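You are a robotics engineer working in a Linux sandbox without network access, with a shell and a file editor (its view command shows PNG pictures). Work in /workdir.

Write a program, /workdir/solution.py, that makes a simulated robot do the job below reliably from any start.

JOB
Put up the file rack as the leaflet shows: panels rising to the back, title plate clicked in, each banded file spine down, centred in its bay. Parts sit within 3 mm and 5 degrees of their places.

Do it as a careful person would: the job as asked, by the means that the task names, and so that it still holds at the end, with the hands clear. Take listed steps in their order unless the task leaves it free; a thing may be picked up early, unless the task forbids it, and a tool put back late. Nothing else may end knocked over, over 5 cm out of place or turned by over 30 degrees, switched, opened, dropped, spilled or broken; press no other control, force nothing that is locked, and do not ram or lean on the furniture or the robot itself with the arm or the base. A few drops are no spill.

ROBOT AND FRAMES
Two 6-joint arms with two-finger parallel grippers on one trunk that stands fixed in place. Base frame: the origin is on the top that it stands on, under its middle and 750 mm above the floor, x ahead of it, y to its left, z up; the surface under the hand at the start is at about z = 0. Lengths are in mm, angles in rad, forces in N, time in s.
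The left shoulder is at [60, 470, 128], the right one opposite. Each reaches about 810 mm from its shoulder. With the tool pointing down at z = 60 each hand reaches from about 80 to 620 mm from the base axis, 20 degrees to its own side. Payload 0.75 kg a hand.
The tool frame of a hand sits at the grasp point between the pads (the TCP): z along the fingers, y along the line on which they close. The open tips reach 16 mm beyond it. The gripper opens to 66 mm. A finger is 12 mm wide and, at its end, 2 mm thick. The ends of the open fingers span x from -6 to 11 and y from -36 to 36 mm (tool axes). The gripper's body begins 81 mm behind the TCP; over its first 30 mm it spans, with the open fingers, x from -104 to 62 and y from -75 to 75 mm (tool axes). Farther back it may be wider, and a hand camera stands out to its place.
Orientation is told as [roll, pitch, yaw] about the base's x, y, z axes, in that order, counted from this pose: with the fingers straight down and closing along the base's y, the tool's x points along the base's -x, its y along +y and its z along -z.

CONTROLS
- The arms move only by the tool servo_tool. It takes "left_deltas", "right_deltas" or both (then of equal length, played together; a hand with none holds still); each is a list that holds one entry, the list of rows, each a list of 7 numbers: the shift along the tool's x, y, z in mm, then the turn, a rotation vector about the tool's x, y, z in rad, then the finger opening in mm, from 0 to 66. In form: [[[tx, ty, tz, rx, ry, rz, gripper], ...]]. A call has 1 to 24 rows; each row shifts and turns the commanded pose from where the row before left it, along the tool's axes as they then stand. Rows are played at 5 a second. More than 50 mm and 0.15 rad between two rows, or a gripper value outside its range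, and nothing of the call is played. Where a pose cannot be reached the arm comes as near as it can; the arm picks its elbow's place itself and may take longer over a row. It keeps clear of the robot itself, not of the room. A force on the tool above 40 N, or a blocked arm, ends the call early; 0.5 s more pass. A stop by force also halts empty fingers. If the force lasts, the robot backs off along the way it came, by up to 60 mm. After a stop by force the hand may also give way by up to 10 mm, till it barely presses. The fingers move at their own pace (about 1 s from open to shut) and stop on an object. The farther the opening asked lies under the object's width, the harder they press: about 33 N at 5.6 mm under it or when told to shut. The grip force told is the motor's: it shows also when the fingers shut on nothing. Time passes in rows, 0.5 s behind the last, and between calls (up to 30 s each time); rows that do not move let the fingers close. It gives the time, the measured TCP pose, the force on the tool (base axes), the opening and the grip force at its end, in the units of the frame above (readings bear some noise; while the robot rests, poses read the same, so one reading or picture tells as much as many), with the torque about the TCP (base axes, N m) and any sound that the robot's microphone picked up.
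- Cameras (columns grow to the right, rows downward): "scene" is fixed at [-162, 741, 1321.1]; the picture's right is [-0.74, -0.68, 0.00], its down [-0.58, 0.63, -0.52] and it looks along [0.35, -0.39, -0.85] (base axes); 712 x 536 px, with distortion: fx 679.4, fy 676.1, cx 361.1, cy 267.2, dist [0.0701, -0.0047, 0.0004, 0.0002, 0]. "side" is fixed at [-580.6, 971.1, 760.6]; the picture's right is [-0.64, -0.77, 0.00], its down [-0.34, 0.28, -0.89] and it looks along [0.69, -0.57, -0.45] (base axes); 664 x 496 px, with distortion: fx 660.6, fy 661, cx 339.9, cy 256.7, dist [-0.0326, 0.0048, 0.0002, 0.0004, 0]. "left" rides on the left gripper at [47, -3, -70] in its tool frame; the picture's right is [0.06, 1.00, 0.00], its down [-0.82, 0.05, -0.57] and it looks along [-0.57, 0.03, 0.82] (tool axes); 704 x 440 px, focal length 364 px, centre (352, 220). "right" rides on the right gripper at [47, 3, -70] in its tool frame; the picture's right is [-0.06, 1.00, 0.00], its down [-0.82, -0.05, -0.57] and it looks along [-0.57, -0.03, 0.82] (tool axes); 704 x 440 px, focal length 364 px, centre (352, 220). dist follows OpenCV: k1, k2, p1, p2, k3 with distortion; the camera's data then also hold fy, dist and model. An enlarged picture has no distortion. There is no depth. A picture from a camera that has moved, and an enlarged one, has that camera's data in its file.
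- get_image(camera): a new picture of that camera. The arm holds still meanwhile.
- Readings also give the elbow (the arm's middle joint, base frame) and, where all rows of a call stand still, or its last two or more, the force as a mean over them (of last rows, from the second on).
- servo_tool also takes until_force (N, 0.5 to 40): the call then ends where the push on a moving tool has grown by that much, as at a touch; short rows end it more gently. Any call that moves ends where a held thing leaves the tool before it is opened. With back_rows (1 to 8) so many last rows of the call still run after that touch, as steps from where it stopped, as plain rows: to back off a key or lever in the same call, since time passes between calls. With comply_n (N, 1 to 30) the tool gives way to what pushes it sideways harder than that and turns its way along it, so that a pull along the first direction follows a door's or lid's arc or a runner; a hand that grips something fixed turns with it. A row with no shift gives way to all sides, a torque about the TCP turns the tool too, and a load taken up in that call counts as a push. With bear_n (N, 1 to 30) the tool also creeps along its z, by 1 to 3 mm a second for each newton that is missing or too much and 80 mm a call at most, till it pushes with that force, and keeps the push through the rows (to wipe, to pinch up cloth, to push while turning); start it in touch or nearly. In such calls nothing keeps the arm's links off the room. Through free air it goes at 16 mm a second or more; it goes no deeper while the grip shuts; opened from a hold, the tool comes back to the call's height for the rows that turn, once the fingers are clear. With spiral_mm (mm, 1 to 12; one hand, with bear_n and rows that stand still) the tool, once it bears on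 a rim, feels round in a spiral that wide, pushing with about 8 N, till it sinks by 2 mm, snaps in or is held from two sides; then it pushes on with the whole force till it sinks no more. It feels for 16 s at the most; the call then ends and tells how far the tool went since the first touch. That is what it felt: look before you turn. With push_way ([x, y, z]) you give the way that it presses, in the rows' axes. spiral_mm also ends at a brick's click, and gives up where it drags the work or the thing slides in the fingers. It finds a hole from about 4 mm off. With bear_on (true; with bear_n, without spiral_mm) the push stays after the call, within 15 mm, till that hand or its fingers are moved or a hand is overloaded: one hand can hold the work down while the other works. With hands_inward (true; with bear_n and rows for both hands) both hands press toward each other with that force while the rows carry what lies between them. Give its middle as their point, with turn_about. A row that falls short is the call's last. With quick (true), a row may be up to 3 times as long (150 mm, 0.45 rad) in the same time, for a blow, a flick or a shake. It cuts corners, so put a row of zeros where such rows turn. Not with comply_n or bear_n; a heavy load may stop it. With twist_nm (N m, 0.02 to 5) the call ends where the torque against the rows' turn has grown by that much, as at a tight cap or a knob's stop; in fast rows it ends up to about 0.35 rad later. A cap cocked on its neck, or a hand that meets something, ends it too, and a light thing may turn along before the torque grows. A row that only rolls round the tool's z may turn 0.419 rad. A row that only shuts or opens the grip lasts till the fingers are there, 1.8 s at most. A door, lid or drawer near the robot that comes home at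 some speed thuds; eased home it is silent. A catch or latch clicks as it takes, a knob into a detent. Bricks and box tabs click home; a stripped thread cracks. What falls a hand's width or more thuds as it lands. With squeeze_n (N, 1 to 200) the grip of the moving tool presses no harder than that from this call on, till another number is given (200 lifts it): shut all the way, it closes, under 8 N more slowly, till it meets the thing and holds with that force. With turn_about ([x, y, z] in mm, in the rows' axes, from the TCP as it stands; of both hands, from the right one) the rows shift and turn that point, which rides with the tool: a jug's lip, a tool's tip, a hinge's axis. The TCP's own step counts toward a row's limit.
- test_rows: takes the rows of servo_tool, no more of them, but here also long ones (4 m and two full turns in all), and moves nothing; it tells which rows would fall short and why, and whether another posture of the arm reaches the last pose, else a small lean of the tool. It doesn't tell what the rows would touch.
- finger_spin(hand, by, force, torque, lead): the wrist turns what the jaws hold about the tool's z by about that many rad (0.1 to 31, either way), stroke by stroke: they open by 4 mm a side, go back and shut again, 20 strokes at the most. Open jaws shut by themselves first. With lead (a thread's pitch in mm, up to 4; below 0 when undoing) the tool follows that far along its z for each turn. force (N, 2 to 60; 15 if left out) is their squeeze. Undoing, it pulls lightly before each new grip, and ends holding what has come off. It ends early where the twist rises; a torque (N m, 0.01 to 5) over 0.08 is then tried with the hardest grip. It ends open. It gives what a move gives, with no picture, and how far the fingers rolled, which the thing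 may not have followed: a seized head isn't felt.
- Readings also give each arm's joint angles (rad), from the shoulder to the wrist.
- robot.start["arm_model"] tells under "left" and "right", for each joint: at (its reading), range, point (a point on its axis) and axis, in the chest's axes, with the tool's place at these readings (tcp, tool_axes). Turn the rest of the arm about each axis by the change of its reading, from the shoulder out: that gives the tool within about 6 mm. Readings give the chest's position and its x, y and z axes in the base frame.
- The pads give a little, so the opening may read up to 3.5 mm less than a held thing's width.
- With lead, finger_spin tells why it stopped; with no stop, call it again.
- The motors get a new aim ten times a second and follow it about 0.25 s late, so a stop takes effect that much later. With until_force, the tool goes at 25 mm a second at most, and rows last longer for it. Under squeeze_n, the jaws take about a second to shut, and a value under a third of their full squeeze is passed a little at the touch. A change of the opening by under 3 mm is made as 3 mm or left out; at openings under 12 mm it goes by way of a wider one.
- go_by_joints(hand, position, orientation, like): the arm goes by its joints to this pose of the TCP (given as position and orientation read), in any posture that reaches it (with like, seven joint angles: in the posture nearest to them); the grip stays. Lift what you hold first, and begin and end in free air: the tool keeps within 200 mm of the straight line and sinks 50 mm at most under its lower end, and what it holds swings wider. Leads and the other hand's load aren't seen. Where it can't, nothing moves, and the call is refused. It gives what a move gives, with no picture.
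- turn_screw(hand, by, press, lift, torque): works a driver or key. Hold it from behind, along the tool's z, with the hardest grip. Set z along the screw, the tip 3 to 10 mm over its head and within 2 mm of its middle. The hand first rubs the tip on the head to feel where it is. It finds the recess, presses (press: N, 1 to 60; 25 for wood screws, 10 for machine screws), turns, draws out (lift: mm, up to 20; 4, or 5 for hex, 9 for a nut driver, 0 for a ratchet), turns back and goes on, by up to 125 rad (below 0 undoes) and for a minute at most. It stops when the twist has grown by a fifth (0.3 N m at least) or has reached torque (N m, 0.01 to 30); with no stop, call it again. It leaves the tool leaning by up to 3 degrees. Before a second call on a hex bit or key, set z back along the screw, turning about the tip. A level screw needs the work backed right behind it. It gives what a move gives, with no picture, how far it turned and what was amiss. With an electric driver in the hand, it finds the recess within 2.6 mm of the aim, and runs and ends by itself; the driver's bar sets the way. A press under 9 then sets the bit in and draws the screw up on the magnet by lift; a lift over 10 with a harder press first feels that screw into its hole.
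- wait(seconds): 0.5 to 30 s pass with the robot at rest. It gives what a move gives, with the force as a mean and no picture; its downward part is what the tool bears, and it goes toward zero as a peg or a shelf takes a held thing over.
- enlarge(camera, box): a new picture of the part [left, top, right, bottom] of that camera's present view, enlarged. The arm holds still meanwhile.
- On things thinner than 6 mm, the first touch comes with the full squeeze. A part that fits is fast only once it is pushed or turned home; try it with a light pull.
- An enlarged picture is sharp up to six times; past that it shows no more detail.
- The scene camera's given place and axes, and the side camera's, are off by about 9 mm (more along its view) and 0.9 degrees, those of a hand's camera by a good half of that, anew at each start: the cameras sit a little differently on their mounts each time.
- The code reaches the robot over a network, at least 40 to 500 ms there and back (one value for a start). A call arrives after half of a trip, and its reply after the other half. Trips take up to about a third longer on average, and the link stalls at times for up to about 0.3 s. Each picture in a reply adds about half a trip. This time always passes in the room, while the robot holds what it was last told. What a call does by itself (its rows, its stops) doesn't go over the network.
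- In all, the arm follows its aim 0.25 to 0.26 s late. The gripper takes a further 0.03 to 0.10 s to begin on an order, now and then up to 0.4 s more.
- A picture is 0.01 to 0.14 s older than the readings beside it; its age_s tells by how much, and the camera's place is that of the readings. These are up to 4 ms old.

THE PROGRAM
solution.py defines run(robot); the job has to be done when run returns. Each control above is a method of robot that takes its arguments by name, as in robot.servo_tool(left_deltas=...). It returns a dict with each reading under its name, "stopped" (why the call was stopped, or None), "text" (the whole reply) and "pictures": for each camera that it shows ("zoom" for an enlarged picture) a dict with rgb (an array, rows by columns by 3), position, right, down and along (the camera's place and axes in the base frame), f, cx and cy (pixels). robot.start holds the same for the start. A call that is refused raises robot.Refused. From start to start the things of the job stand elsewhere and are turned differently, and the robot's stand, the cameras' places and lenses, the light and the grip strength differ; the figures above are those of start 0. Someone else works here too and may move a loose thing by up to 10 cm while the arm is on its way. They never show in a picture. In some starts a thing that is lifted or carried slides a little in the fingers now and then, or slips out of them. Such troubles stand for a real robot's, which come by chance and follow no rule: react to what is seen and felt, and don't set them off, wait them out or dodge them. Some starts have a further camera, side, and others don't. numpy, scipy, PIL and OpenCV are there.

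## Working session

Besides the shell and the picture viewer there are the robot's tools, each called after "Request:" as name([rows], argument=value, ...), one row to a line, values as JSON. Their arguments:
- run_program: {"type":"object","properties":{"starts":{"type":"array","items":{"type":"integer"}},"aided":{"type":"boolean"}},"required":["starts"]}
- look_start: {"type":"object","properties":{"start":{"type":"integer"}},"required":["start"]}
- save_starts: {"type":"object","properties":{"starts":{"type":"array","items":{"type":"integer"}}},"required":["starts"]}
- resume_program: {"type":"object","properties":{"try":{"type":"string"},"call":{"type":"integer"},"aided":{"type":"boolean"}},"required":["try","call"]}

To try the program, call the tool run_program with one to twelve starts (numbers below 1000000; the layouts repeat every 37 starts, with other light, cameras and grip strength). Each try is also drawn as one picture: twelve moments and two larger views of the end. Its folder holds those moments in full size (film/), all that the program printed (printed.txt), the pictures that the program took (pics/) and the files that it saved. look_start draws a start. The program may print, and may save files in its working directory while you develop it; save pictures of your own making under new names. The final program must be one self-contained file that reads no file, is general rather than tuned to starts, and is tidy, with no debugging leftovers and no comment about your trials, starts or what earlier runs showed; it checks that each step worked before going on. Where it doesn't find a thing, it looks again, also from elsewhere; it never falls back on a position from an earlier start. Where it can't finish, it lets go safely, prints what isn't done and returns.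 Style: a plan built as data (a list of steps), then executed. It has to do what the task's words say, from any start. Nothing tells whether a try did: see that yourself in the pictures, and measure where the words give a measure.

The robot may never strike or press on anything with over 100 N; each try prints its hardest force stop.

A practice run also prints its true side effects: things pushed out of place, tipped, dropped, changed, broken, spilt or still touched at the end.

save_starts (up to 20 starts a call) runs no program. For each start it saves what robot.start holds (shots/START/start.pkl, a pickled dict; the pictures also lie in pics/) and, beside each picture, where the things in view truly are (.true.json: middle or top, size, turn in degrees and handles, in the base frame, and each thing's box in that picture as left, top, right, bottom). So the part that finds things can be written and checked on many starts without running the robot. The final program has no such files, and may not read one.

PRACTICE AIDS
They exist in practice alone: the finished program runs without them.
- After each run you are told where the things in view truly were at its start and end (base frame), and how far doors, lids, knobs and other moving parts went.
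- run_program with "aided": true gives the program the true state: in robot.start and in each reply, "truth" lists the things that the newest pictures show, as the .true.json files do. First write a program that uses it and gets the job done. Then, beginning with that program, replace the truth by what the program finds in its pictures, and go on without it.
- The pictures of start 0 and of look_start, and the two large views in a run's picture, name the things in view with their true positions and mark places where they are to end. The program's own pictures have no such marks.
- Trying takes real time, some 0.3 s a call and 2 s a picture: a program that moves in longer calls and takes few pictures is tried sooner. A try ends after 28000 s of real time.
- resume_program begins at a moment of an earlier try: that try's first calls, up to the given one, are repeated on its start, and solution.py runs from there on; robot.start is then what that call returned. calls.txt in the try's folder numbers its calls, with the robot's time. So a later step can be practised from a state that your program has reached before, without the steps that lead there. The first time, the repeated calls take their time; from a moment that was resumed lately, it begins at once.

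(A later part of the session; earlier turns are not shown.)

```bash
cd /workdir; cat src/c_view.py src/d_things.py src/e_calib.py
```

```text
# ---------------------------------------------------------------- pictures

# Shares of red, green and blue. The files are listed from the back of the rack to its front, as in the leaflet.
COLOURS = {"yellow": (0.53, 0.44, 0.03), "purple": (0.31, 0.2, 0.49), "orange": (0.66, 0.31, 0.03),
           "blue": (0.05, 0.32, 0.63)}
GREY_AND_WOOD = ((0.33, 0.33, 0.33), (0.52, 0.31, 0.17))


def colour_shares(pixels):
    return (pixels + np.float32(3)) / (pixels + np.float32(3)).sum(-1, keepdims=True)


def camera_pose(picture):
    U, _, V = np.linalg.svd(np.c_[picture["right"], picture["down"], picture["along"]])
    T = shift(*picture["position"])
    T[:3, :3] = U @ V
    return T


def sample(image, uv):
    """Image values at a two-dimensional array of pixels."""
    uv = np.clip(uv, -1e4, 1e4).astype(np.float32)
    return cv2.remap(image, uv[..., 0], uv[..., 1], cv2.INTER_LINEAR, borderMode=cv2.BORDER_REPLICATE)


class View:
    """A picture from a hand's camera, with the joint angles at which it was taken."""

    def __init__(self, picture, arm, others=()):
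        self.rgb = np.asarray(picture["rgb"], np.uint8)
        self.f, self.centre = picture["f"], np.array([picture["cx"], picture["cy"]]) - 0.5
        self.size = np.array(self.rgb.shape[1::-1])
        self.arm, self.gap, self.others = arm, round(arm.gap), list(others)
        self.angles, self.error = arm.ik(camera_pose(picture) @ inv(arm.told_mount)), np.eye(4)
        self.free, self.stand = self.beside_fingers(), tuple(self.angles.round(3))

    @property
    def pose(self):
        return self.arm.fk(self.angles + self.arm.offset) @ self.arm.mount @ self.error

    def project(self, points):
        """Pixels of points that are given in the camera's frame."""
        return self.f * points[..., :2] / np.maximum(points[..., 2:], 1.0) + self.centre

    def beside_fingers(self):
        """The pixels that the hand's own fingers leave free."""
        mask = np.zeros(self.size[::-1], np.uint8)
        mask[3:-3, 3:-3] = 1
        for finger in fingers(self.gap):
            points = apply(inv(self.arm.mount), finger.points)
            hull = cv2.convexHull(self.project(points[points[:, 2] > 15]).astype(np.int32))
            cv2.fillConvexPoly(mask, hull, 0)
            cv2.polylines(mask, [hull], True, 0, int(0.09 * self.f))
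        return mask

    def only(self, colour):
        """This view in black and white: white where no other known colour is nearer than this one."""
        view, shares = copy(self), colour_shares(cv2.medianBlur(self.rgb, 5))
        misses = [norm(shares - np.float32(known), axis=2) for known in (colour, *COLOURS.values(), *GREY_AND_WOOD)]
        view.rgb = np.dstack([np.uint8(255) * (np.argmin(misses, axis=0) == 0)] * 3)
        return view

    def index(self, uv):
        u, v = (np.clip(uv[..., k] + 0.5, 0, self.size[k] - 1).astype(np.int32) for k in (0, 1))
        return v, u

    def sees(self, points, solids):
        """Which points of the room are in the picture and not behind one of the (pose, solid) pairs."""
        camera = self.pose
        seen = self.free[self.index(self.project(apply(inv(camera), points)))] > 0
        for pose, solid in [*solids, *self.others]:
            seen &= ~solid.hides(apply(inv(pose), points), apply(inv(pose), camera[:3, 3]))
        return seen

    @lru_cache(maxsize=5)
    def crests(self):
        """How clearly each pixel lies on an edge: 16 ways of growing brighter, then 8 of any change."""
        gy, gx = np.gradient(cv2.GaussianBlur(np.log(self.rgb + np.float32(18)), (0, 0), 1.1), axis=(0, 1))
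        mx, my, xx, xy, yy = (g.mean(2) for g in (gx, gy, gx * gx, gx * gy, gy * gy))
        maps = []
        for k in range(24):
            c, s = np.float32([np.cos(k * np.pi / 8), np.sin(k * np.pi / 8)])
            across = np.sqrt(abs(c * c * xx + 2 * c * s * xy + s * s * yy)) if k > 15 else c * mx + s * my
            r = np.maximum(across - 2 * np.sqrt(abs(s * s * xx - 2 * c * s * xy + c * c * yy)) - 0.003, 0)
            step = np.array([round(1.3 * float(s)), round(1.3 * float(c))])
            crest = (across >= np.roll(across, step, (0, 1))) & (across >= np.roll(across, -step, (0, 1)))
            maps.append((255 * crest * r / (r + 0.008)).astype(np.uint8))
        return maps

    @lru_cache(maxsize=8)
    def edge_maps(self, spread):
        """The same for an edge within `spread` pixels."""
        disc = cv2.getStructuringElement(cv2.MORPH_ELLIPSE, (2 * spread + 1,) * 2)
        maps = np.array([cv2.GaussianBlur(cv2.dilate(m, disc), (0, 0), 0.3 + 0.4 * spread) for m in self.crests()])
        maps[:, self.free == 0] = 40 + 12 * min(spread, 5)
        return maps

    def scores(self, edges, poses, tolerance):
        """How well the edge samples match the picture at each of many poses, from 0 to 1."""
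        poses = (inv(self.pose) @ poses).astype(np.float32)
        points, along, outward = (np.einsum("nij,mj->nmi", poses[:, :3, :3], edges[:, k:k + 3].astype(np.float32),
                                            optimize=True) for k in (0, 3, 6))
        points += poses[:, None, :3, 3]
        normal = np.cross(points, along)
        normal *= np.sign((normal * outward).sum(-1, keepdims=True))
        way = np.round(np.arctan2(normal[..., 1], normal[..., 0]) * 8 / np.pi).astype(int)
        way = np.where(edges[:, 9] != 0, (way + 8 * (edges[:, 9] < 0)) % 16, 16 + way % 8)
        spread = int(np.clip(round(tolerance * self.f / max(np.median(points[..., 2]), 150)), 1, 14))
        return self.edge_maps(spread)[(way, *self.index(self.project(points)))].mean(1) / 255

    def find_edges(self, edges, reach):
        """Search across each edge sample (camera frame): the pixels found, the normals, which count."""
        uv = self.project(edges[:, :3])
        normal = np.cross(edges[:, :3], edges[:, 3:6])
        normal = normal[:, :2] * np.sign((normal * edges[:, 6:9]).sum(1, keepdims=True) + 1e-9)
        normal /= norm(normal, axis=1, keepdims=True) + 1e-9
        s = np.arange(-np.ceil(reach) - 3, np.ceil(reach) + 3.01, 0.5)
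        line, along = uv[:, None] + normal[:, None] * s[:, None], normal[:, None, ::-1] * [-1, 1]
        shades = self.rgb + np.float32(18)
        profile = np.mean([sample(shades, line + k * along) for k in (-2, -1, 0, 1, 2)], axis=0)
        slope = 2 * gaussian_filter1d(profile / profile.mean(1, keepdims=True), 1.6, axis=1, order=1)
        strength = np.where(edges[:, 9:] != 0, edges[:, 9:] * slope.mean(2), np.sqrt((slope ** 2).mean(2)))
        crest = (strength >= np.roll(strength, 1, 1)) & (strength >= np.roll(strength, -1, 1)) & (strength > 0.008)
        worth = (crest * np.sqrt(abs(strength)) * np.exp(-(s / reach) ** 2))[:, 6:-6]
        i, best = np.arange(len(uv)), 6 + worth.argmax(1)
        before, peak, after = strength[i, best - 1], strength[i, best], strength[i, best + 1]
        found = s[best] + 0.25 * np.clip((before - after) / np.minimum(before - 2 * peak + after, -1e-9), -1, 1)
        return uv + normal * found[:, None], normal, worth.max(1) > 0


def distinct(found, score, apart, count):
    """The best few rows of a search that differ from each other by more than `apart` somewhere."""
    kept = []
    for k in range(len(found)):
        if len(kept) < count and all((abs(found[k] - found[j]) > apart).any() for j in kept):
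            kept.append(k)
    return found[kept], score[kept]


def search(sights, place, spans, steps, keep=60):
    """Scan a grid of parameters, narrowing in on those whose pose `place(x)` matches best.

    A sight is a view with the edge samples to look for. Gives parameters and scores, best first.
    """
    steps = np.array(steps, float)
    found = np.array(list(product(*(np.arange(-round(span / step), round(span / step) + 1) * step
                                    for span, step in zip(spans, steps)))))
    around = np.array(list(product(*((-1, 0, 1) if span else (0,) for span in spans))))
    while True:
        samples = max(len(edges) for _, edges in sights) * len(found)
        thin = max(1, int(samples / 2e6))
        score = np.concatenate([np.mean([view.scores(edges[::thin], place(part), 0.6 * steps[0])
                                         for view, edges in sights], axis=0)
                                for part in np.array_split(found, samples // thin // 250000 + 1)])
        order = np.argsort(-score)
        if steps[0] <= 1:
            return found[order], score[order]
        steps /= 2
        best = found[order[:keep * (4 if steps[0] > 2 else 1)]]
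        found = np.unique((best[:, None] + around * steps).reshape(-1, len(steps)).round(6), axis=0)


def fit(sights, poses, spreads, reaches=(4, 3, 2, 1.5), start=0.0):
    """Adjust parameters until the edge samples lie on the pictures' edges.

    `poses(x)` gives, for each sight, the samples' frame as seen from the camera; `spreads` tells
    how far each parameter may be from zero. Gives them, and for each sight the share that fits.
    """
    x, spreads = np.zeros(len(spreads)) + start, np.array(spreads, float)
    for reach in reaches:
        now, nudged = poses(x), [poses(x + d) for d in np.diag(1e-4 * spreads)]
        rows, shares = [], []
        for k, (view, edges) in enumerate(sights):
            here = moved(now[k], edges)
            scale = max(1.0, 0.6 * view.f / np.median(here[:, 2]))
            found, normal, good = view.find_edges(here, reach * scale)
            errors = np.array([((view.project(apply(P[k], edges[:, :3])) - found) * normal).sum(1) / scale
                               for P in [now, *nudged]])
            rows.append(np.c_[errors[0], 1e4 * (errors[1:] - errors[0]).T,
                              np.full(len(edges), min(1.0, 60 / len(edges)))][good])
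            shares.append(np.mean(good & (abs(errors[0]) < max(1, reach / 1.5))))
        rows = np.vstack(rows)
        error, J, step = rows[:, 0], rows[:, 1:-1], np.zeros(len(x))
        for _ in range(5):
            weight = rows[:, -1] / (1 + ((error + J @ step) / (0.3 * reach)) ** 2) ** 2 / 0.6 ** 2
            step = -np.linalg.solve((J.T * weight) @ J + np.eye(len(x)), (J.T * weight) @ error + x / spreads)
        x += step * spreads
    return x, np.array(shares)


# ---------------------------------------------------------------- the things of the job

BASE_TOP, TENON = 28.0, 22.3
SLOTS = (100.0, 60.0, 20.0, -20.0, -60.0)
TITLE_SLOT = -104.3
NO_EDGES = np.zeros((0, 10))


class Thing:
    """A rigid thing. Upright parts have x along their length and the origin under their middle."""

    def __init__(self, kind, solids, edges, length=0.0, height=0.0, thickness=0.0, weight=0.0,
                 name=None, colour=None):
        self.kind, self.name, self.colour, self.solids, self.edges = kind, name or kind, colour, solids, edges
        self.length, self.height, self.thickness, self.weight = length, height, thickness, weight
        self.across = np.eye(3)[1 if height else 2]
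        self.support = self.local = self.home = self.source = self.stored = None

    @property
    def pose(self):
        if self.support is None or self.local is None:
            return self.local
        return None if self.support.pose is None else self.support.pose @ self.local

    @pose.setter
    def pose(self, T):
        self.local = inv(self.support.pose) @ T if self.support else T

    def rest_on(self, support):
        """From now on the thing moves with this support."""
        pose = self.pose
        self.support = support
        self.pose = pose

    def clear_edges(self, eye):
        """The edge samples that stand apart as seen from a point: of a narrow rim only the outer ones,
        and no stripes or slots at a grazing angle."""
        way = eye - self.edges[:, :3]
        way /= norm(way, axis=1, keepdims=True)
        outward = self.edges[:, 6:9]
        face, rim = outward * self.across, outward * (1 - self.across)
        face, rim = ((way * v).sum(1) / (norm(v, axis=1) + 1e-9) for v in (face, rim))
        grazed = (self.edges[:, 9] != 0) & (abs(way @ self.across) < 0.35)
        return self.edges[((rim * face <= 0) | ((face > 0) & (rim * self.thickness > 3.5))) & ~grazed]

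    @property
    def corners(self):
        return apply(self.pose, corners(*np.c_[self.edges[:, :3].min(0), self.edges[:, :3].max(0)]))


def make_base():
    edges = [rectangle(x, BASE_TOP, 3.8, 60.8, 1) for x in SLOTS] + [rectangle(TITLE_SLOT, BASE_TOP, 3.9, 35.9, 1)]
    rim = plate_edges([(120, -120), (120, 120), (-120, 120), (-120, -120)], BASE_TOP, 8)
    edges.append(moved(shift(z=BASE_TOP / 2) @ turn("x", 90 * DEG), rim))
    return Thing("base", [box((-120, 120), (-120, 120), (0, BASE_TOP))], np.vstack(edges), thickness=BASE_TOP)


def plate_edges(outline, thickness, step):
    """The edges of both faces of a plate whose outline (x, z) runs anticlockwise."""
    edges = []
    for (x0, z0), (x1, z1) in zip(outline, outline[1:] + outline[:1]):
        for y in (-thickness / 2, thickness / 2):
            edges.append(edge((x0, y, z0), (x1, y, z1), (z1 - z0, np.sign(y), x0 - x1), 0, step))
    return np.vstack(edges)


def make_panel(height, radius=25.0):
    arc = [(75 - radius + radius * np.cos(a), height - radius + radius * np.sin(a))
           for a in np.linspace(0, np.pi / 2, 7)]
    half = [(60, 0), (60, TENON), (75, TENON), *arc]
    outline = half + [(-x, z) for x, z in half[::-1]]
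    solids = [Solid([(x, y, z) for x, z in outline[2:-2] for y in (-3, 3)]), box((-60, 60), (-3, 3), (0, TENON + 1))]
    return Thing("panel", solids, plate_edges(outline, 6, 6), 150, height, 6, height / 180, f"{height} mm panel")


def make_title():
    outline = [(35, 0), (35, 34), (-35, 34), (-35, 0)]
    ends = [edge((x, -3, 34), (x, 3, 34), (x, 0, 0), 0, 2) for x in (-35, 35)]
    return Thing("title", [box((-35, 35), (-3, 3), (0, 34))], np.vstack([plate_edges(outline, 6, 4), *ends]),
                 70, 34, 6, 0.5, "title plate")


def make_file(name, colour):
    edges = [plate_edges([(180, 0), (180, 235), (-180, 235), (-180, 0)], 16.4, 9)]
    for y in (-8.2, 8.2):
        label = moved(shift(0, y, 194.7) @ turn("x", 90 * DEG), rectangle(0, 0, 50, 15, 0, 6))
        band = [edge((118.4 + x, y, 5), (118.4 + x, y, 230), (np.sign(x), 0, 0), 1, 18) for x in (-2.8, 2.8)]
        edges += [np.vstack([label, *band]) + [0, 0, 0, 0, 0, 0, 0, np.sign(y), 0, 0]]
    return Thing("file", [box((-180, 180), (-8.2, 8.2), (0, 235))], np.vstack(edges), 360, 235, 18, 4.5,
                 f"{name} file", colour)


def make_stand():
    walls = [box((-130, 130), (y - 13, y + 13), (0, 50)) for y in (-54, 0, 54)]
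    walls += [box((-130, 130), (s * 93, s * 105), (0, 50)) for s in (-1, 1)]
    return Thing("stand", walls, NO_EDGES)


def make_holder():
    return Thing("holder", [box((-120, 120), (-105, 105), (0, 20))], rectangle(0, 20, 120, 105, 0, 9))


def on_desk(centre):
    """Poses for rows of (dy, dx, yaw): `centre` shifted along its own level axes and turned about the upright."""
    def place(rows):
        poses = np.tile(np.eye(4), (len(rows), 1, 1))
        poses[:, :3, :3] = Rotation.from_rotvec(rows[:, 2:3] * [0, 0, 1]).as_matrix() @ centre[:3, :3]
        poses[:, :3, 3] = centre[:3, 3] + rows[:, 1::-1] @ turn("z", yaw_of(centre))[:3, :2].T
        return poses
    return place


def astray(pose, height):
    """Poses for rows of (along, up, aside, lean, tilt, yaw): an upright part that has shifted, whose top
    lies so much farther aside than its foot, and that is turned about its top, in its plane and out of it."""
    def place(rows):
        along, up, aside, lean, tilt, yaw = rows.T
        poses = np.tile(np.eye(4), (len(rows), 1, 1))
        poses[:, :3, :3] = Rotation.from_rotvec(np.c_[-lean / height, tilt, yaw]).as_matrix()
        poses[:, :3, 3] = np.c_[along, aside + lean, up + height] - height * poses[:, :3, 2]
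        return pose @ poses
    return place


def centred(in_hand):
    """A flat thing's pose in the hand, put square and midway between the pads."""
    y, z = [0, np.sign(in_hand[1, 1]), 0], in_hand[:3, 2] * [1, 0, 1] / norm(in_hand[::2, 2])
    T = shift(in_hand[0, 3], 0, in_hand[2, 3])
    T[:3, :3] = np.c_[np.cross(y, z), y, z]
    return T


# ---------------------------------------------------------------- calibration

FINGER_LINES = [((8, 33, 16), (-0.3, 33, 16)), ((-2.5, 33.2, 13.2), (-20, 37.7, -40)),
                ((3, 35.4, -6.6), (8.8, 38.1, -35)), ((0.1, 35.4, -7.3), (-10.7, 38.05, -40)),
                ((8.6, 36.3, 14), (16.7, 52.5, -25))]
FINGER_EDGES = np.vstack([edge(np.multiply(a, (1, s, 1)), np.multiply(b, (1, s, 1)), (1, s, 0), 0, dist(a, b) / 14)
                          for s in (-1, 1) for a, b in FINGER_LINES])
OFFSET_SPREADS = np.array([1.5, 0.7, 0.7, 3, 2, 3]) * DEG


def fit_mount(view):
    """How the camera sits on its hand, from the edges of the open fingers: the share that fits, the pose."""
    view = copy(view)
    view.free = np.ones_like(view.free)
    told, sights, results = view.arm.told_mount, [(view, FINGER_EDGES)], []
    tool = view.pose @ inv(told)
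    found = search(sights, lambda rows: tool @ np.array([shift(*-row) for row in rows]),
                   (14, 12, 18), (2, 2, 2), 20)
    for row in distinct(*found, 1.5, 4)[0]:
        rough = shift(*row) @ told
        x, shares = fit(sights, lambda x: [inv(rough @ to_pose(x))], spreads(3, 0.4), (4, 3, 2, 1.5, 1))
        results.append((shares[0], to_vector(inv(told) @ rough @ to_pose(x))))
    return max(results, key=lambda result: result[0])


def calibrate_mount(arm, views):
    good = list(islice((x for share, x in map(fit_mount, views) if share > 0.92), 3))
    if not good:
        raise Trouble(f"the {arm.side} camera does not make out its fingers")
    arm.mount = arm.told_mount @ to_pose(np.median(good, axis=0))


def sight_base(view, base, near, span):
    """The base in one picture, whatever the camera's errors: the share that fits, its pose there, its edges."""
    place, results = on_desk(near), []
    clear = base.clear_edges(apply(inv(near), view.pose[:3, 3]))
    found, _ = search([(view, clear)], place, (span, span, 12 * DEG), (8, 8, 4 * DEG))
    for pitch in (0, -40, 40, -80, 80):
        rough = place(found[:1])[0] @ shift(pitch, 0, BASE_TOP)
        edges = clear[view.sees(apply(rough @ shift(z=-BASE_TOP), clear[:, :3]), [])]
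        if len(edges) > 0.45 * len(clear):
            def seen(x):
                return [inv(view.pose) @ rough @ to_pose(x) @ shift(z=-BASE_TOP)]
            x, shares = fit([(view, edges)], seen, spreads(15, 4), (8, 6, 4, 3, 2, 1.5))
            results.append((shares[0], seen(x)[0], edges))
    return max(results, key=lambda result: result[0], default=(0, None, None))


def calibrate_joints(sightings):
    """Find the joints' reading errors from sightings (view, base in the view, edges). Gives the base's pose."""
    mounts = {view.arm: view.arm.mount for view, _, _ in sightings}
    rough = sightings[0][0].pose @ sightings[0][1]
    scale = np.r_[100, 100, 1, np.tile(np.r_[OFFSET_SPREADS, spreads(0.6, 0.15)], len(mounts))]

    def base_pose(x):
        return flat_pose(*(x[:3] + [rough[0, 3], rough[1, 3], yaw_of(rough)]))

    def poses(x):
        for (arm, mount), part in zip(mounts.items(), x[3:].reshape(-1, 12)):
            arm.offset, arm.mount = part[:6], mount @ to_pose(part[6:])
        return [inv(view.pose) @ base_pose(x) for view, _, _ in sightings]

    def errors(x):
        return np.concatenate([x] + [(view.project(apply(a, edges[::15, :3])) - view.project(apply(b, edges[::15, :3]))).ravel()
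                                     for a, (view, b, edges) in zip(poses(x * scale), sightings)])

    x = least_squares(errors, np.zeros(len(scale)), loss="soft_l1").x * scale
    x, shares = fit([(view, edges) for view, _, edges in sightings], poses, scale, (4, 3, 2, 1.5, 1.5), x)
    poses(x)
    return base_pose(x), shares
```

```bash
cd /workdir; cat src/f_desk.py src/g_survey.py src/x_dev.py
```

```text
# ---------------------------------------------------------------- looking and travelling

EYE_OFFSETS = np.array(sorted(product(range(-120, 121, 30), range(-240, 241, 30), range(-60, 151, 30)), key=norm))


class Desk:
    """What is known of the desk, and the ways in which the arms look at it and travel over it."""

    def __init__(self, robot):
        self.robot = robot
        self.left, self.right = Arm(robot, "left"), Arm(robot, "right")
        self.base = make_base()
        self.things = [self.base]
        self.fixed = [(np.eye(4), solid) for solid in MAST + [box((-200, 900), (-900, 900), (-50, 0))]]
        self.fixed += [(shift(*arm.shoulder), PEDESTAL) for arm in (self.left, self.right)]
        self.unknown = [(np.eye(4), box((140, 900), (-900, 900), (0, 245)))]

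    def other(self, arm):
        return self.right if arm is self.left else self.left

    def solids(self, *but):
        return [(thing.pose, solid) for thing in self.things if thing.pose is not None and thing not in but
                for solid in thing.solids]

    def room(self, arm, path, enough=30.0, but=()):
        """The free space round an arm and its load, at each step of a path."""
        upper, fore, *hand = arm.solids(path)
        load = [(hand[0][0] @ arm.in_hand, solid) for solid in arm.load.solids] if arm.load else []
        others = self.solids(arm.load, *but) + self.unknown + self.fixed + self.other(arm).solids()
        least = clearances([fore, *hand, *load], others, enough)
        return np.minimum(least, clearances(load, [upper, fore], enough)) if load else least

    def plan(self, arm, poses, freedom, seed):
        """Bend a way through the poses until it is within reach and has room; its ends stay. None if it fails."""
        about = arm.in_hand @ shift(z=arm.load.height / 2) if arm.load else np.eye(4)
        counts, back = step_counts(poses, 30), inv(about)
        ends = self.room(arm, [arm.ik(poses[0]), arm.ik(poses[-1])])
        steps = np.arange(sum(counts) + 1)
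        wanted = np.minimum(np.minimum(ends[0] + 5 * steps, ends[1] + 5 * steps[::-1]), 30)

        def bent(x):
            return [poses[0], *(T @ about @ to_pose(v * freedom) @ back for T, v in zip(poses[1:], x.reshape(-1, 6))),
                    poses[-1]]

        def faults(x):
            path = arm.route(bent(x), counts, about)
            return np.r_[x, np.maximum(wanted - self.room(arm, path), 0) / 4,
                         np.maximum([0.2, 0.1, 0.25, 0.2, 0.1, 0.2] - arm.slack(path), 0).ravel() * 25,
                         np.maximum(abs(np.diff(path, axis=0)) - 0.25, 0).ravel() * 10]

        x = np.random.default_rng(seed).normal(0, min(seed, 0.8), 6 * (len(poses) - 2))
        if faults(x).max() > 0.5:
            x = least_squares(faults, x, ftol=0.02, max_nfev=25).x
        path = arm.route(bent(x), [3 * count for count in counts], about)
        roomy = (self.room(arm, path) > np.minimum(np.repeat(wanted, 3)[1:-1] - 6, 14)).all()
        return path if roomy and arm.slack(path[3:]).min() > 0 and abs(np.diff(path, axis=0)).max() < 0.4 else None

    def travel(self, arm, goal, ways=(), pace=40.0):
        """Take the hand to a pose by the first way that works: given ones, direct ones, or by its rest pose."""
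        start, rest = arm.pose, self.rest_pose(arm)
        freedom = np.array([50, 50, 50, 10 * DEG, 2 * DEG, 15 * DEG]) if arm.load else spreads(50, 15)
        thirds = [blend(start, goal, s) for s in (1 / 3, 2 / 3)]
        ways = [*ways, thirds, [shift(z=80) @ blend(start, goal, s) for s in (0, 0.5, 1)],
                [shift(z=50) @ blend(start, rest, 0.3), rest, shift(z=50) @ blend(goal, rest, 0.3)]]
        for seed, vias in product(range(4), ways):
            path = self.plan(arm, [start, *vias, goal], freedom, seed)
            if path is not None:
                return arm.follow(path, pace)
        raise Trouble(f"the {arm.side} arm finds no free way to {np.round(goal[:3, 3])}")

    def rest_pose(self, arm):
        return tool_pose((260, 0.9 * arm.shoulder[1], 340), 0, -10 * DEG)

    def rest(self, arm):
        self.travel(arm, self.rest_pose(arm))
        if not arm.load and arm.opening < 66:
            arm.grip(66)

    def vantage(self, arm, eye, target, yaw):
        """A pose with room and within reach that looks at the target from as near to `eye` as may be."""
        target, solids = np.array(target, float), self.fixed + self.other(arm).solids()
        for offset, more in product(EYE_OFFSETS, (0, 20, -20)):
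            T = arm.gaze(eye + offset, target, yaw + more * DEG)
            if (arm.reaches(T, 0.12) and self.room(arm, [arm.ik(T)])[0] >= 25 and not any(
                    solid.hides(apply(inv(pose), [target]), apply(inv(pose), eye + offset)) for pose, solid in solids)):
                return T
        raise Trouble(f"the {arm.side} camera has no view of {np.round(target)}")

    def turn_to(self, arm, eye, target, yaw=0.0):
        goal = self.vantage(arm, eye, target, yaw)
        if arm.miss(goal) > 15:
            self.travel(arm, goal)

    def look(self, arm, eye, target, yaw=0.0):
        self.turn_to(arm, eye, target, yaw)
        return self.shoot(arm)

    def shoot(self, arm, points=None):
        """A picture from a hand's camera; with points, an enlarged one that takes them in."""
        others = self.other(arm).solids()
        if points is None:
            return View(self.robot.get_image(camera=arm.side)["pictures"][arm.side], arm, others)
        whole = self.robot.start["pictures"][arm.side]
        size = np.array(whole["rgb"].shape[1::-1])
        seen = apply(inv(arm.pose @ arm.mount), points)
        uv = np.clip(whole["f"] * seen[:, :2] / np.maximum(seen[:, 2:], 1) + size / 2, 0, size)
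        half = size / 2 * np.clip(((np.ptp(uv, axis=0) + 24) / size).max(), 1 / 5, 1)
        middle = np.clip((uv.min(0) + uv.max(0)) / 2, half, size - half)
        frame = [int(round(v)) for v in (*(middle - half), *(middle + half))]
        return View(self.robot.enlarge(camera=arm.side, box=frame)["pictures"]["zoom"], arm, others)

    def visible(self, view, thing):
        """The thing's edge samples that the view should show, but for those at the narrow gap round a plate."""
        edges = thing.clear_edges(apply(inv(thing.pose), view.pose[:3, 3]))
        points = apply(thing.pose, edges[:, :3])
        apart = [solid.distance(apply(inv(pose), points)) > 2.5 for pose, solid in self.solids(thing)
                 if thing.kind != "file"]
        return edges[np.all([view.sees(points, self.solids()), *apart], axis=0)]

    def riders(self, support):
        return [thing for thing in self.things if thing.support is support]

    def sights(self, views, things):
        """For each view that shows enough of them, the edge samples of some things in the first one's frame."""
        edges = [np.vstack([moved(inv(things[0].pose) @ thing.pose, self.visible(view, thing)) for thing in things])
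                 for view in views]
        return [sight for sight in zip(views, edges) if len(sight[1]) >= 8]

    def locate(self, views, thing, place, spans, steps):
        """Move a thing, with all that rests on it, to the best of the poses `place(rows)`."""
        if sights := self.sights(views, [thing, *self.riders(thing)]):
            thing.pose = place(search(sights, place, spans, steps)[0][:1])[0]

    def align(self, views, things):
        """Turn each camera a little, so that it shows these things where they are known to be."""
        for stand in {view.stand for view in views}:
            if sights := self.sights([view for view in views if view.stand == stand], things):
                camera = sights[0][0].pose

                def turns(rows):
                    return np.array([to_pose(np.r_[0, 0, 0, row / [350, 350, 150]]) for row in rows])

                found, _ = search(sights, lambda rows: camera @ turns(rows) @ inv(camera) @ things[0].pose,
                                  (8, 8, 2), (2, 2, 2), 20)
                for view in views:
                    view.error = view.error @ turns(-found[:1] * (view.stand == stand))[0]

    def follow_up(self, views, part, spans, freedom):
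        """Move an upright part to the best of the poses into which it may have strayed, if that fits better."""
        place, poses, shares = astray(part.pose, part.height), [part.pose], []
        views = views + [view.only(part.colour) for view in views if part.colour]
        if sights := self.sights(views, [part]):
            poses += list(place(distinct(*search(sights, place, spans, (4, 4, 4, 4, 2 * DEG, DEG)), 2.5, 3)[0]))
        for k, pose in enumerate(poses):
            part.pose = pose
            shares.append(self.measure(views, {part: freedom}, play=0)[part] - 0.02 * bool(k))
            poses[k] = part.pose
        part.pose = poses[np.argmax(shares)]

    def measure(self, views, freedoms, play=1.0):
        """Refine the poses of the cameras and of things, each as far as its freedom allows.

        Gives the share of each thing's edges that fits.
        """
        things, stands = list(freedoms), sorted({view.stand for view in views})
        pairs = [(view, thing, edges) for view in views for thing in things
                 if len(edges := self.visible(view, thing)) >= 8]
        if not pairs:
            return dict.fromkeys(things, 0.0)
        cameras = {view: (view.pose, len(things) + stands.index(view.stand)) for view in views}

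        def placed(thing, x):
            pivot = shift(z=0 if thing.support is self.base else thing.height)
            pose = placed(thing.support, x) @ thing.local if thing.support in things else thing.pose
            return pose @ pivot @ to_pose(x.reshape(-1, 6)[things.index(thing)]) @ inv(pivot)

        def poses(x):
            return [inv(cameras[view][0] @ to_pose(x.reshape(-1, 6)[cameras[view][1]])) @ placed(thing, x)
                    for view, thing, _ in pairs]

        scale = np.concatenate([*freedoms.values(), *[play * spreads(1.2, 0.3)] * len(stands)]) + 1e-6
        x, shares = fit([(view, edges) for view, _, edges in pairs], poses, scale, (6, 4, 3, 2, 1.5) if play else (6, 4, 3, 3))
        result = {}
        for thing, pose in [(thing, placed(thing, x)) for thing in things]:
            counts = np.array([len(edges) * (one is thing) for _, one, edges in pairs])
            result[thing] = shares @ counts / max(counts.sum(), 30)
            thing.pose = pose
        for arm in (self.left, self.right):
            if arm.load in things:
                arm.in_hand = inv(arm.pose) @ arm.load.pose
        for view, (_, k) in cameras.items():
            view.error = view.error @ to_pose(x.reshape(-1, 6)[k])
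        return result


# ---------------------------------------------------------------- finding the things

# From the back of the rack to its front, as the leaflet shows.
HEIGHTS = (170, 150, 130, 110, 90)

# Places of the camera, counted from the base, and its yaw in degrees, for calibrating each arm.
STANDS = {"left": [((-110, 60, 390), 0), ((-130, -30, 380), 35), ((-60, 90, 390), 70), ((-190, 60, 380), -50),
                   ((-10, 170, 380), -90), ((-160, 130, 440), -20), ((-40, 30, 430), 20), ((-220, 0, 350), 0)],
          "right": [((-190, -120, 380), -10), ((-130, -150, 390), 40), ((-20, -170, 390), 100), ((-220, -60, 380), 60),
                    ((-60, -130, 390), 20), ((-240, -90, 350), 15), ((-170, -60, 440), 35), ((-110, -90, 370), 70)]}

# For a part in the holder or the stand: the camera's place (on either side) and aim, counted from
# the middle of the part's top, and how far the part may have strayed (see `astray`).
GLANCES = {"panel": ((-155, 80, 230), (-20, 0, -40), (40, 12, 0, 16, 16 * DEG, 0)),
           "title": ((-75, 65, 230), (0, 0, 0), (20, 0, 12, 0, 0, 0)),
           "file": ((-330, 110, 150), (-130, 0, -70), (64, 0, 8, 8, 0, 0))}

# How far a thing may be from where it is thought to be, along and about its own axes.
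ON_DESK = np.array([5, 5, 0, 0, 0, 1.5 * DEG])
IN_SLOT = np.array([3, 5, 1, 1.5 * DEG, 0.3 * DEG, 1 * DEG])
IN_HAND = np.array([3, 2, 3, 0.6 * DEG, 1.5 * DEG, 0.8 * DEG])
SETTLED = np.array([0.5, 0.4, 0.2, 0.6 * DEG, 0.1 * DEG, 0.2 * DEG])


class Survey(Desk):
    """The parts of the rack, their places on the base, and the search for them."""

    def __init__(self, robot):
        super().__init__(robot)
        self.panels, self.title = [make_panel(height) for height in HEIGHTS], make_title()
        self.files = [make_file(*colour) for colour in COLOURS.items()]
        self.stand, self.holder, self.first_place = make_stand(), make_holder(), None
        self.things += [*self.panels, self.title, *self.files, self.stand, self.holder]
        for part in [*self.panels, self.title, *self.files]:
            part.support = part.source = self.stand if part.kind == "file" else self.holder
        for panel, x in zip(self.panels, SLOTS):
            panel.home = flat_pose(x, 0, -90 * DEG) @ shift(z=BASE_TOP - 20)
        self.title.home = flat_pose(TITLE_SLOT, 0, -90 * DEG) @ shift(z=BASE_TOP - 12)
        self.title.local = self.title.stored = flat_pose(-95, 0, -90 * DEG) @ shift(z=8)
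        for file, x in zip(self.files, SLOTS):
            file.home = flat_pose(x - 20, 0, 90 * DEG) @ shift(z=BASE_TOP)

    def spot_base(self, attempt):
        """Roughly where the base stands, from a sweep of the left camera."""
        for y in (200, 80, -40, 320):
            near = flat_pose(320, y + 40 * attempt, 0)
            view = self.look(self.left, apply(near, (-110 - 30 * attempt, 40, 390)), near[:3, 3])
            share, seen, _ = sight_base(view, self.base, near, 88)
            if share > 0.82:
                return flat_pose(*(view.pose @ seen)[:2, 3], 0)
        raise Trouble("the base is not to be seen")

    def get_bearings(self, attempt):
        """Find the base, and from pictures of it the errors of both arms and their cameras."""
        self.rest(self.right)
        near, sightings = self.spot_base(attempt), []
        for arm in (self.left, self.right):
            views, good = [], []
            for eye, yaw in STANDS[arm.side]:
                views.append(self.look(arm, apply(near, eye), apply(near, (0, 0, BASE_TOP)), yaw * DEG))
                share, seen, edges = sight_base(views[-1], self.base, near, 72)
                if share > 0.87 - 0.03 * attempt:
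                    good.append((views[-1], seen, edges))
                if len(good) == 5:
                    break
            if len(good) < 3:
                raise Trouble(f"the {arm.side} camera does not make out the base")
            calibrate_mount(arm, views)
            sightings += good
            self.rest(arm)
        self.base.pose, shares = calibrate_joints(sightings)
        self.first_place = self.base.pose
        print('  cal', shares, self.left.offset / DEG, self.right.offset / DEG)  # DEV
        NOTE('cal', self, self.base, {}, [])  # DEV
        if np.sort(shares)[1] < 0.7:
            raise Trouble("the pictures of the base do not agree")

    def find_files(self, attempt):
        """Find the row of files to the right of the base, and tell them apart by their colours."""
        arm, stand, files, centre = self.right, self.stand, self.files, self.base.pose @ shift(60, -320)
        stand.pose, slots = None, [shift(0, y, 8) for y in (-81, -27, 27, 81)]
        views = [self.look(arm, apply(centre, (-270, y + 30 * attempt, 440)), apply(centre, (-50, y, 220)))
                 for y in (-120, 0, 120)]
        tops = [moved(slot, edge((-172, y, 235), (172, y, 235), (0, y, 0), 0, 12)) for slot in slots for y in (-8, 8)]
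        place = on_desk(centre)
        found, _ = search([(view, np.vstack(tops)) for view in views], place, (200, 90, 33 * DEG), (8, 30, 3 * DEG))
        row = place(found[:1])[0]
        views += [self.look(arm, apply(row, (-330, y, 390)), apply(row, (-130, 0, 170)), yaw_of(row))
                  for y in (110, -110)]
        stand.pose = row
        for file, slot in zip(files, slots):
            file.local = slot
        self.locate(views, stand, on_desk(row), (8, 48, 2 * DEG), (4, 8, 1 * DEG))
        shares = self.measure(views, {stand: ON_DESK, **dict.fromkeys(files, IN_SLOT / 2)})
        seen = [(file.local, self.colour(views, file)) for file in files]
        errors, seen = min((([dist(file.colour, colour) for file, (_, colour) in zip(files, order)], order)
                            for order in permutations(seen)), key=lambda choice: norm(choice[0]))
        print('  files', np.array(errors), np.array(list(shares.values())))  # DEV
        if max(errors) > 0.3 or min(shares[file] for file in files) < 0.5:
            stand.pose = None
            raise Trouble("the files in the stand are not to be made out")
        for file, (slot, _) in zip(files, seen):
            file.local = file.stored = slot
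        for file in files: NOTE('found', self, file, {}, views if file is files[0] else [])  # DEV

    def colour(self, views, file):
        """The shares of red, green and blue on the upper part of a file's covers, where they are richest."""
        points = apply(file.pose, corners(np.r_[-160:-60:10, 60:110:10], (-9.5, 9.5), (170, 190, 210, 225)))
        pixels = np.vstack([view.rgb[view.index(view.project(apply(inv(view.pose), points)))]
                            [view.sees(points, self.solids())] for view in views
                            if abs(apply(inv(file.pose), view.pose[:3, 3])[1]) > 45] + [np.ones(3)])
        shares = colour_shares(pixels)
        richness = np.ptp(shares, axis=1)
        return np.median(shares[richness >= np.median(richness)], axis=0)

    def find_panels(self, attempt):
        """Find the holder to the left of the base, and tell the panels in it apart by their heights."""
        arm, holder, panels = self.left, self.holder, self.panels
        holder.pose, centre = None, flat_pose(315, self.base.pose[1, 3] + 325, 0)
        views = [self.look(arm, apply(centre, (-125, y + 25 * attempt, 390)), apply(centre, (5, y / 2, 95)))
                 for y in (-120, -40, 40, 120)]
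        slots = [shift(30, y, 5) for y in (-88, -44, 0, 44, 88)]
        ends = [moved(slot, edge((-75, y, 25), (-75, y, 65), (0, y, 0), 0, 8)) for slot in slots for y in (-3, 3)]
        place = on_desk(centre)
        found, _ = search([(view, np.vstack([holder.edges, *ends])) for view in views], place,
                          (132, 108, 21 * DEG), (6, 12, 3 * DEG))
        holder.pose, scores, poses = place(found[:1])[0], {}, {}
        for panel, (k, slot) in product(panels, enumerate(slots)):
            top, place = panel.edges[panel.edges[:, 2] > panel.height - 40], astray(holder.pose @ slot, panel.height)
            found, score = search([(view, top) for view in views], place, (0, 0, 0, 14, 0, 0), np.ones(6))
            scores[panel, k], poses[panel, k] = score[0], place(found[:1])[0]
        order = max(permutations(range(5)), key=lambda order: sum(map(scores.get, zip(panels, order))))
        for panel, k in zip(panels, order):
            panel.pose = poses[panel, k]
        shares = self.measure(views, {holder: ON_DESK, **dict.fromkeys(panels, IN_SLOT / 2)})
        print('  panels', order, np.array(list(shares.values())))  # DEV
        for part in panels: NOTE('found', self, part, {}, views if part is panels[0] else [])  # DEV
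        if min(shares.values()) < 0.6:
            raise Trouble("the panels in the holder are not to be made out")
        for panel in panels:
            panel.stored = panel.local

    def find_part(self, part, attempt):
        """Find one part near its place in the holder or the stand, looking from either side."""
        arm, yaw = self.right if part.kind == "file" else self.left, yaw_of(part.source.pose)
        (x, y, z), aim, spans = GLANCES[part.kind]
        part.support, part.local = part.source, part.stored
        top = shift(*apply(part.pose, (0, 0, part.height))) @ turn("z", yaw)
        views = [self.look(arm, apply(top, (x, side * (y - 10 * attempt), z + 25 * attempt)), apply(top, aim), yaw)
                 for side in (-1, 1)]
        self.follow_up(views, part, spans, IN_SLOT)
        shares = self.measure(views, {part: IN_SLOT})
        NOTE('found', self, part, shares, views)  # DEV
        if shares[part] < 0.75 - 0.03 * attempt or (part.colour and dist(part.colour, self.colour(views, part)) > 0.2):
            raise Trouble(f"the {part.name} is not to be seen in the {part.source.name}")

    def find_source(self, part, attempt):
        """Find a part again whose holder or stand has been moved."""
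        arm, source, before = self.right if part.kind == "file" else self.left, part.source, part.source.pose
        part.support, part.local = source, part.stored
        eye, aim = ((-300, 0, 440), (-60, 0, 200)) if part.kind == "file" else ((-125, 0, 390), (5, 0, 70))
        views = [self.look(arm, apply(before, eye) + [0, y, 20 * attempt], apply(before, aim)) for y in (-90, 90)]
        self.locate(views, source, on_desk(before), (112, 112, 20 * DEG), (8, 8, 4 * DEG))
        self.measure(views, {source: ON_DESK})
        try:
            self.find_part(part, attempt)
        except Trouble:
            source.pose = before
            raise

    def fence(self, _):
        """From now on, keep out of just those parts of the desk that have not been looked at."""
        back = self.base.pose[0, 3] + 135
        self.unknown = [(self.stand.pose, box((-200, 400), (-600, -125), (0, 140))),
                        (self.holder.pose, box((-125, 400), (140, 500), (0, 90))),
                        (np.eye(4), box((back, 900), (self.stand.pose[1, 3] + 200, 900), (0, 270)))]

# ---- development helpers
import pickle,time
np.set_printoptions(precision=2,suppress=True,linewidth=200)
class Rec:
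    def __init__(s,robot): s._r=robot; s.start=STATE['start'] if STATE else robot.start; s.Refused=robot.Refused; s.log=[]; s.truth={}; s._t(robot.start); s.n=STATE["n"] if STATE else 0
    def _t(s,r):
        for t in r.get('truth',[]): s.truth[t['name']]=t
    def __getattr__(s,name):
        def f(**k):
            r=getattr(s._r,name)(**k); s._t(r); s.n+=1
            s.log.append(dict(n=s.n,name=name,args=k,r={a:b for a,b in r.items() if a!='pictures'}))
            ex=[l for l in r['text'].split('\n') if not l.startswith(('left_','right_','time','chest','left joints','right joints','taken','stops so far')) and 'f, cx' not in l]
            if ex and name!='test_rows': print('   #%d'%s.n,ex)
            return r
        return f
    def save(s): pickle.dump(s.log,open('log.pkl','wb'))
    def tr(s,*names):
        for n,t in s.truth.items():
            if any(n.startswith(x) for x in names): print('   TRUE',n,t['centre'],t.get('yaw'),t.get('tilt'),t.get('foot_top_z'))
    def T(s,name):
        t=[t for n,t in s.truth.items() if n.startswith(name)][0]; return flat_pose(*t['centre'][:2],(t['yaw']+90)*DEG)
def fmt(T):
    return '%s %s'%(T[:3,3].round(1),np.degrees(Rotation.from_matrix(T[:3,:3]@DOWN[:3,:3]).as_euler('xyz')).round(1))
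def fv(v): return '%s %s'%(np.round(v[:3],2),np.degrees(v[3:]).round(2))
DRIVES=[]
KEEP=[]
TN={'170':'tallest rack','150':'tall rack','130':'medium rack','110':'low rack','90 ':'lowest rack','tit':'title','bas':'slotted'}
def true_of(rb,part):
    key=TN.get(part.name[:3],part.name.split()[0]+' banded'); return [t for n,t in rb.truth.items() if n.startswith(key)][0]
def NOTE(tag,J,part,shares,views):
    rb=J.robot; s='  %s %s'%(tag,part.name[:6])
    if shares: s+=' sh %.2f/%.2f'%(shares.get(J.base,0),shares.get(part,0))
    if getattr(rb,'truth',0):
        t=true_of(rb,part); c=apply(part.pose,(0,0,part.height/2)); b=np.array(true_of(rb,J.base)['centre'])*[1,1,0]
        if part is J.base: s+=' err %s'%((c-b)[:2].round(1))
        else: s+=' err %s'%((c-J.base.pose[:3,3])-(t['centre']-b)).round(1)+' t%d'%t['tilt']
        if part.support is J.base: s+=' lean '+''.join(str(int(true_of(rb,p)['tilt'])) for p in J.panels if p.support is J.base)
    if tag=='watch': s+=' fault '+fv(J.fault(part))
    print(s)
    KEEP.append((tag,[dict(rgb=v.rgb.astype(np.uint8),f=v.f,centre=v.centre,size=v.size,cam=v.pose,shifted=v.pose,mask=np.packbits(v.free),others=v.others and [(T,S.points) for T,S in v.others]) for v in views],part.name,{**{t.name:t.pose for t in J.things},**{'on '+t.name:t.support.name for t in J.things if t.support}}))

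STATE=None; STATES={}
def STEP(J,name,attempt):
    if STATE and name==STATE['name'] and attempt<STATE['attempt']: return True
    print('==',name,attempt,J.robot.n,max(J.left.reply['time'],J.right.reply['time']),round(time.process_time()))
    st={k:v for k,v in J.robot.start.items() if k!='truth'}
    st['pictures']={k:{**p,'rgb':np.shape(p['rgb'])} for k,p in st['pictures'].items()}
    STATES[J.robot.n]=pickle.dumps(dict(n=J.robot.n,name=name,attempt=attempt,start=st,truth=J.robot.truth,
        things={t.name:(t.support and t.support.name,t.local,t.stored) for t in J.things},first=J.first_place,unknown=[(T,S.points) for T,S in J.unknown],
        arms={a.side:{**{k:v for k,v in vars(a).items() if k not in('robot','load','reply')},'load':a.load and a.load.name,'reply':{'time':a.reply['time']}} for a in (J.left,J.right)}))
def RESUMED(J,plan):
    if not STATE: return plan
    by={t.name:t for t in J.things}; J.robot.truth.update(STATE['truth'])
    for n,(s,l,st) in STATE['things'].items(): by[n].support,by[n].local,by[n].stored=by.get(s),l,st
    J.first_place=STATE['first']; J.unknown=[(T,Solid(P)) for T,P in STATE['unknown']]
    for a in (J.left,J.right): vars(a).update(STATE['arms'][a.side]); a.load=by.get(a.load)
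    names=[n for n,_ in plan]; plan=plan[names.index(STATE['name']):]
    if STATE.get('until'): plan=plan[:[n for n,_ in plan].index(STATE['until'])]
    return plan
_run=run
def run(robot):
    import sys,traceback
    out=sys.stdout; sys.stdout=open('dev.txt','w',buffering=1)
    try: _run(robot)
    except Exception: traceback.print_exc(file=sys.stdout); print('Could not: CRASH')
    finally:
        sys.stdout=out; pickle.dump(KEEP,open('keep.pkl','wb')); pickle.dump(STATES,open('states.pkl','wb'))
        print(''.join([l[:130].rstrip()+'\n' for l in open('dev.txt') if l.startswith(('Could','The rack'))][:7]))
```

```bash
cd /workdir; cat mk.py; python mk.py; wc solution.py; cp -r src src_v8
```

```text
"""mk.py [run call [until]]: build solution.py, with a saved state if given"""
import sys,glob,pickle,base64,zlib
s=''.join(open(f).read() for f in sorted(glob.glob('/workdir/src/[a-x]*.py')))
if len(sys.argv)>1:
    st=pickle.loads(pickle.load(open(f'/workdir/runs/{sys.argv[1]}/states.pkl','rb'))[int(sys.argv[2])])
    if len(sys.argv)>3: st['until']=sys.argv[3]
    print(st['name'],st['attempt'])
    s+='\nimport base64,zlib\nSTATE=pickle.loads(zlib.decompress(base64.b64decode(%r)))\n'%base64.b64encode(zlib.compress(pickle.dumps(st)))
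    s+="for p in STATE['start']['pictures'].values(): p['rgb']=np.zeros(p['rgb'],np.uint8)\n"
    if glob.glob('/workdir/extra.py'): s+=open('/workdir/extra.py').read()
open('/workdir/solution.py','w').write(s)
 1731 10828 88552 solution.py
```

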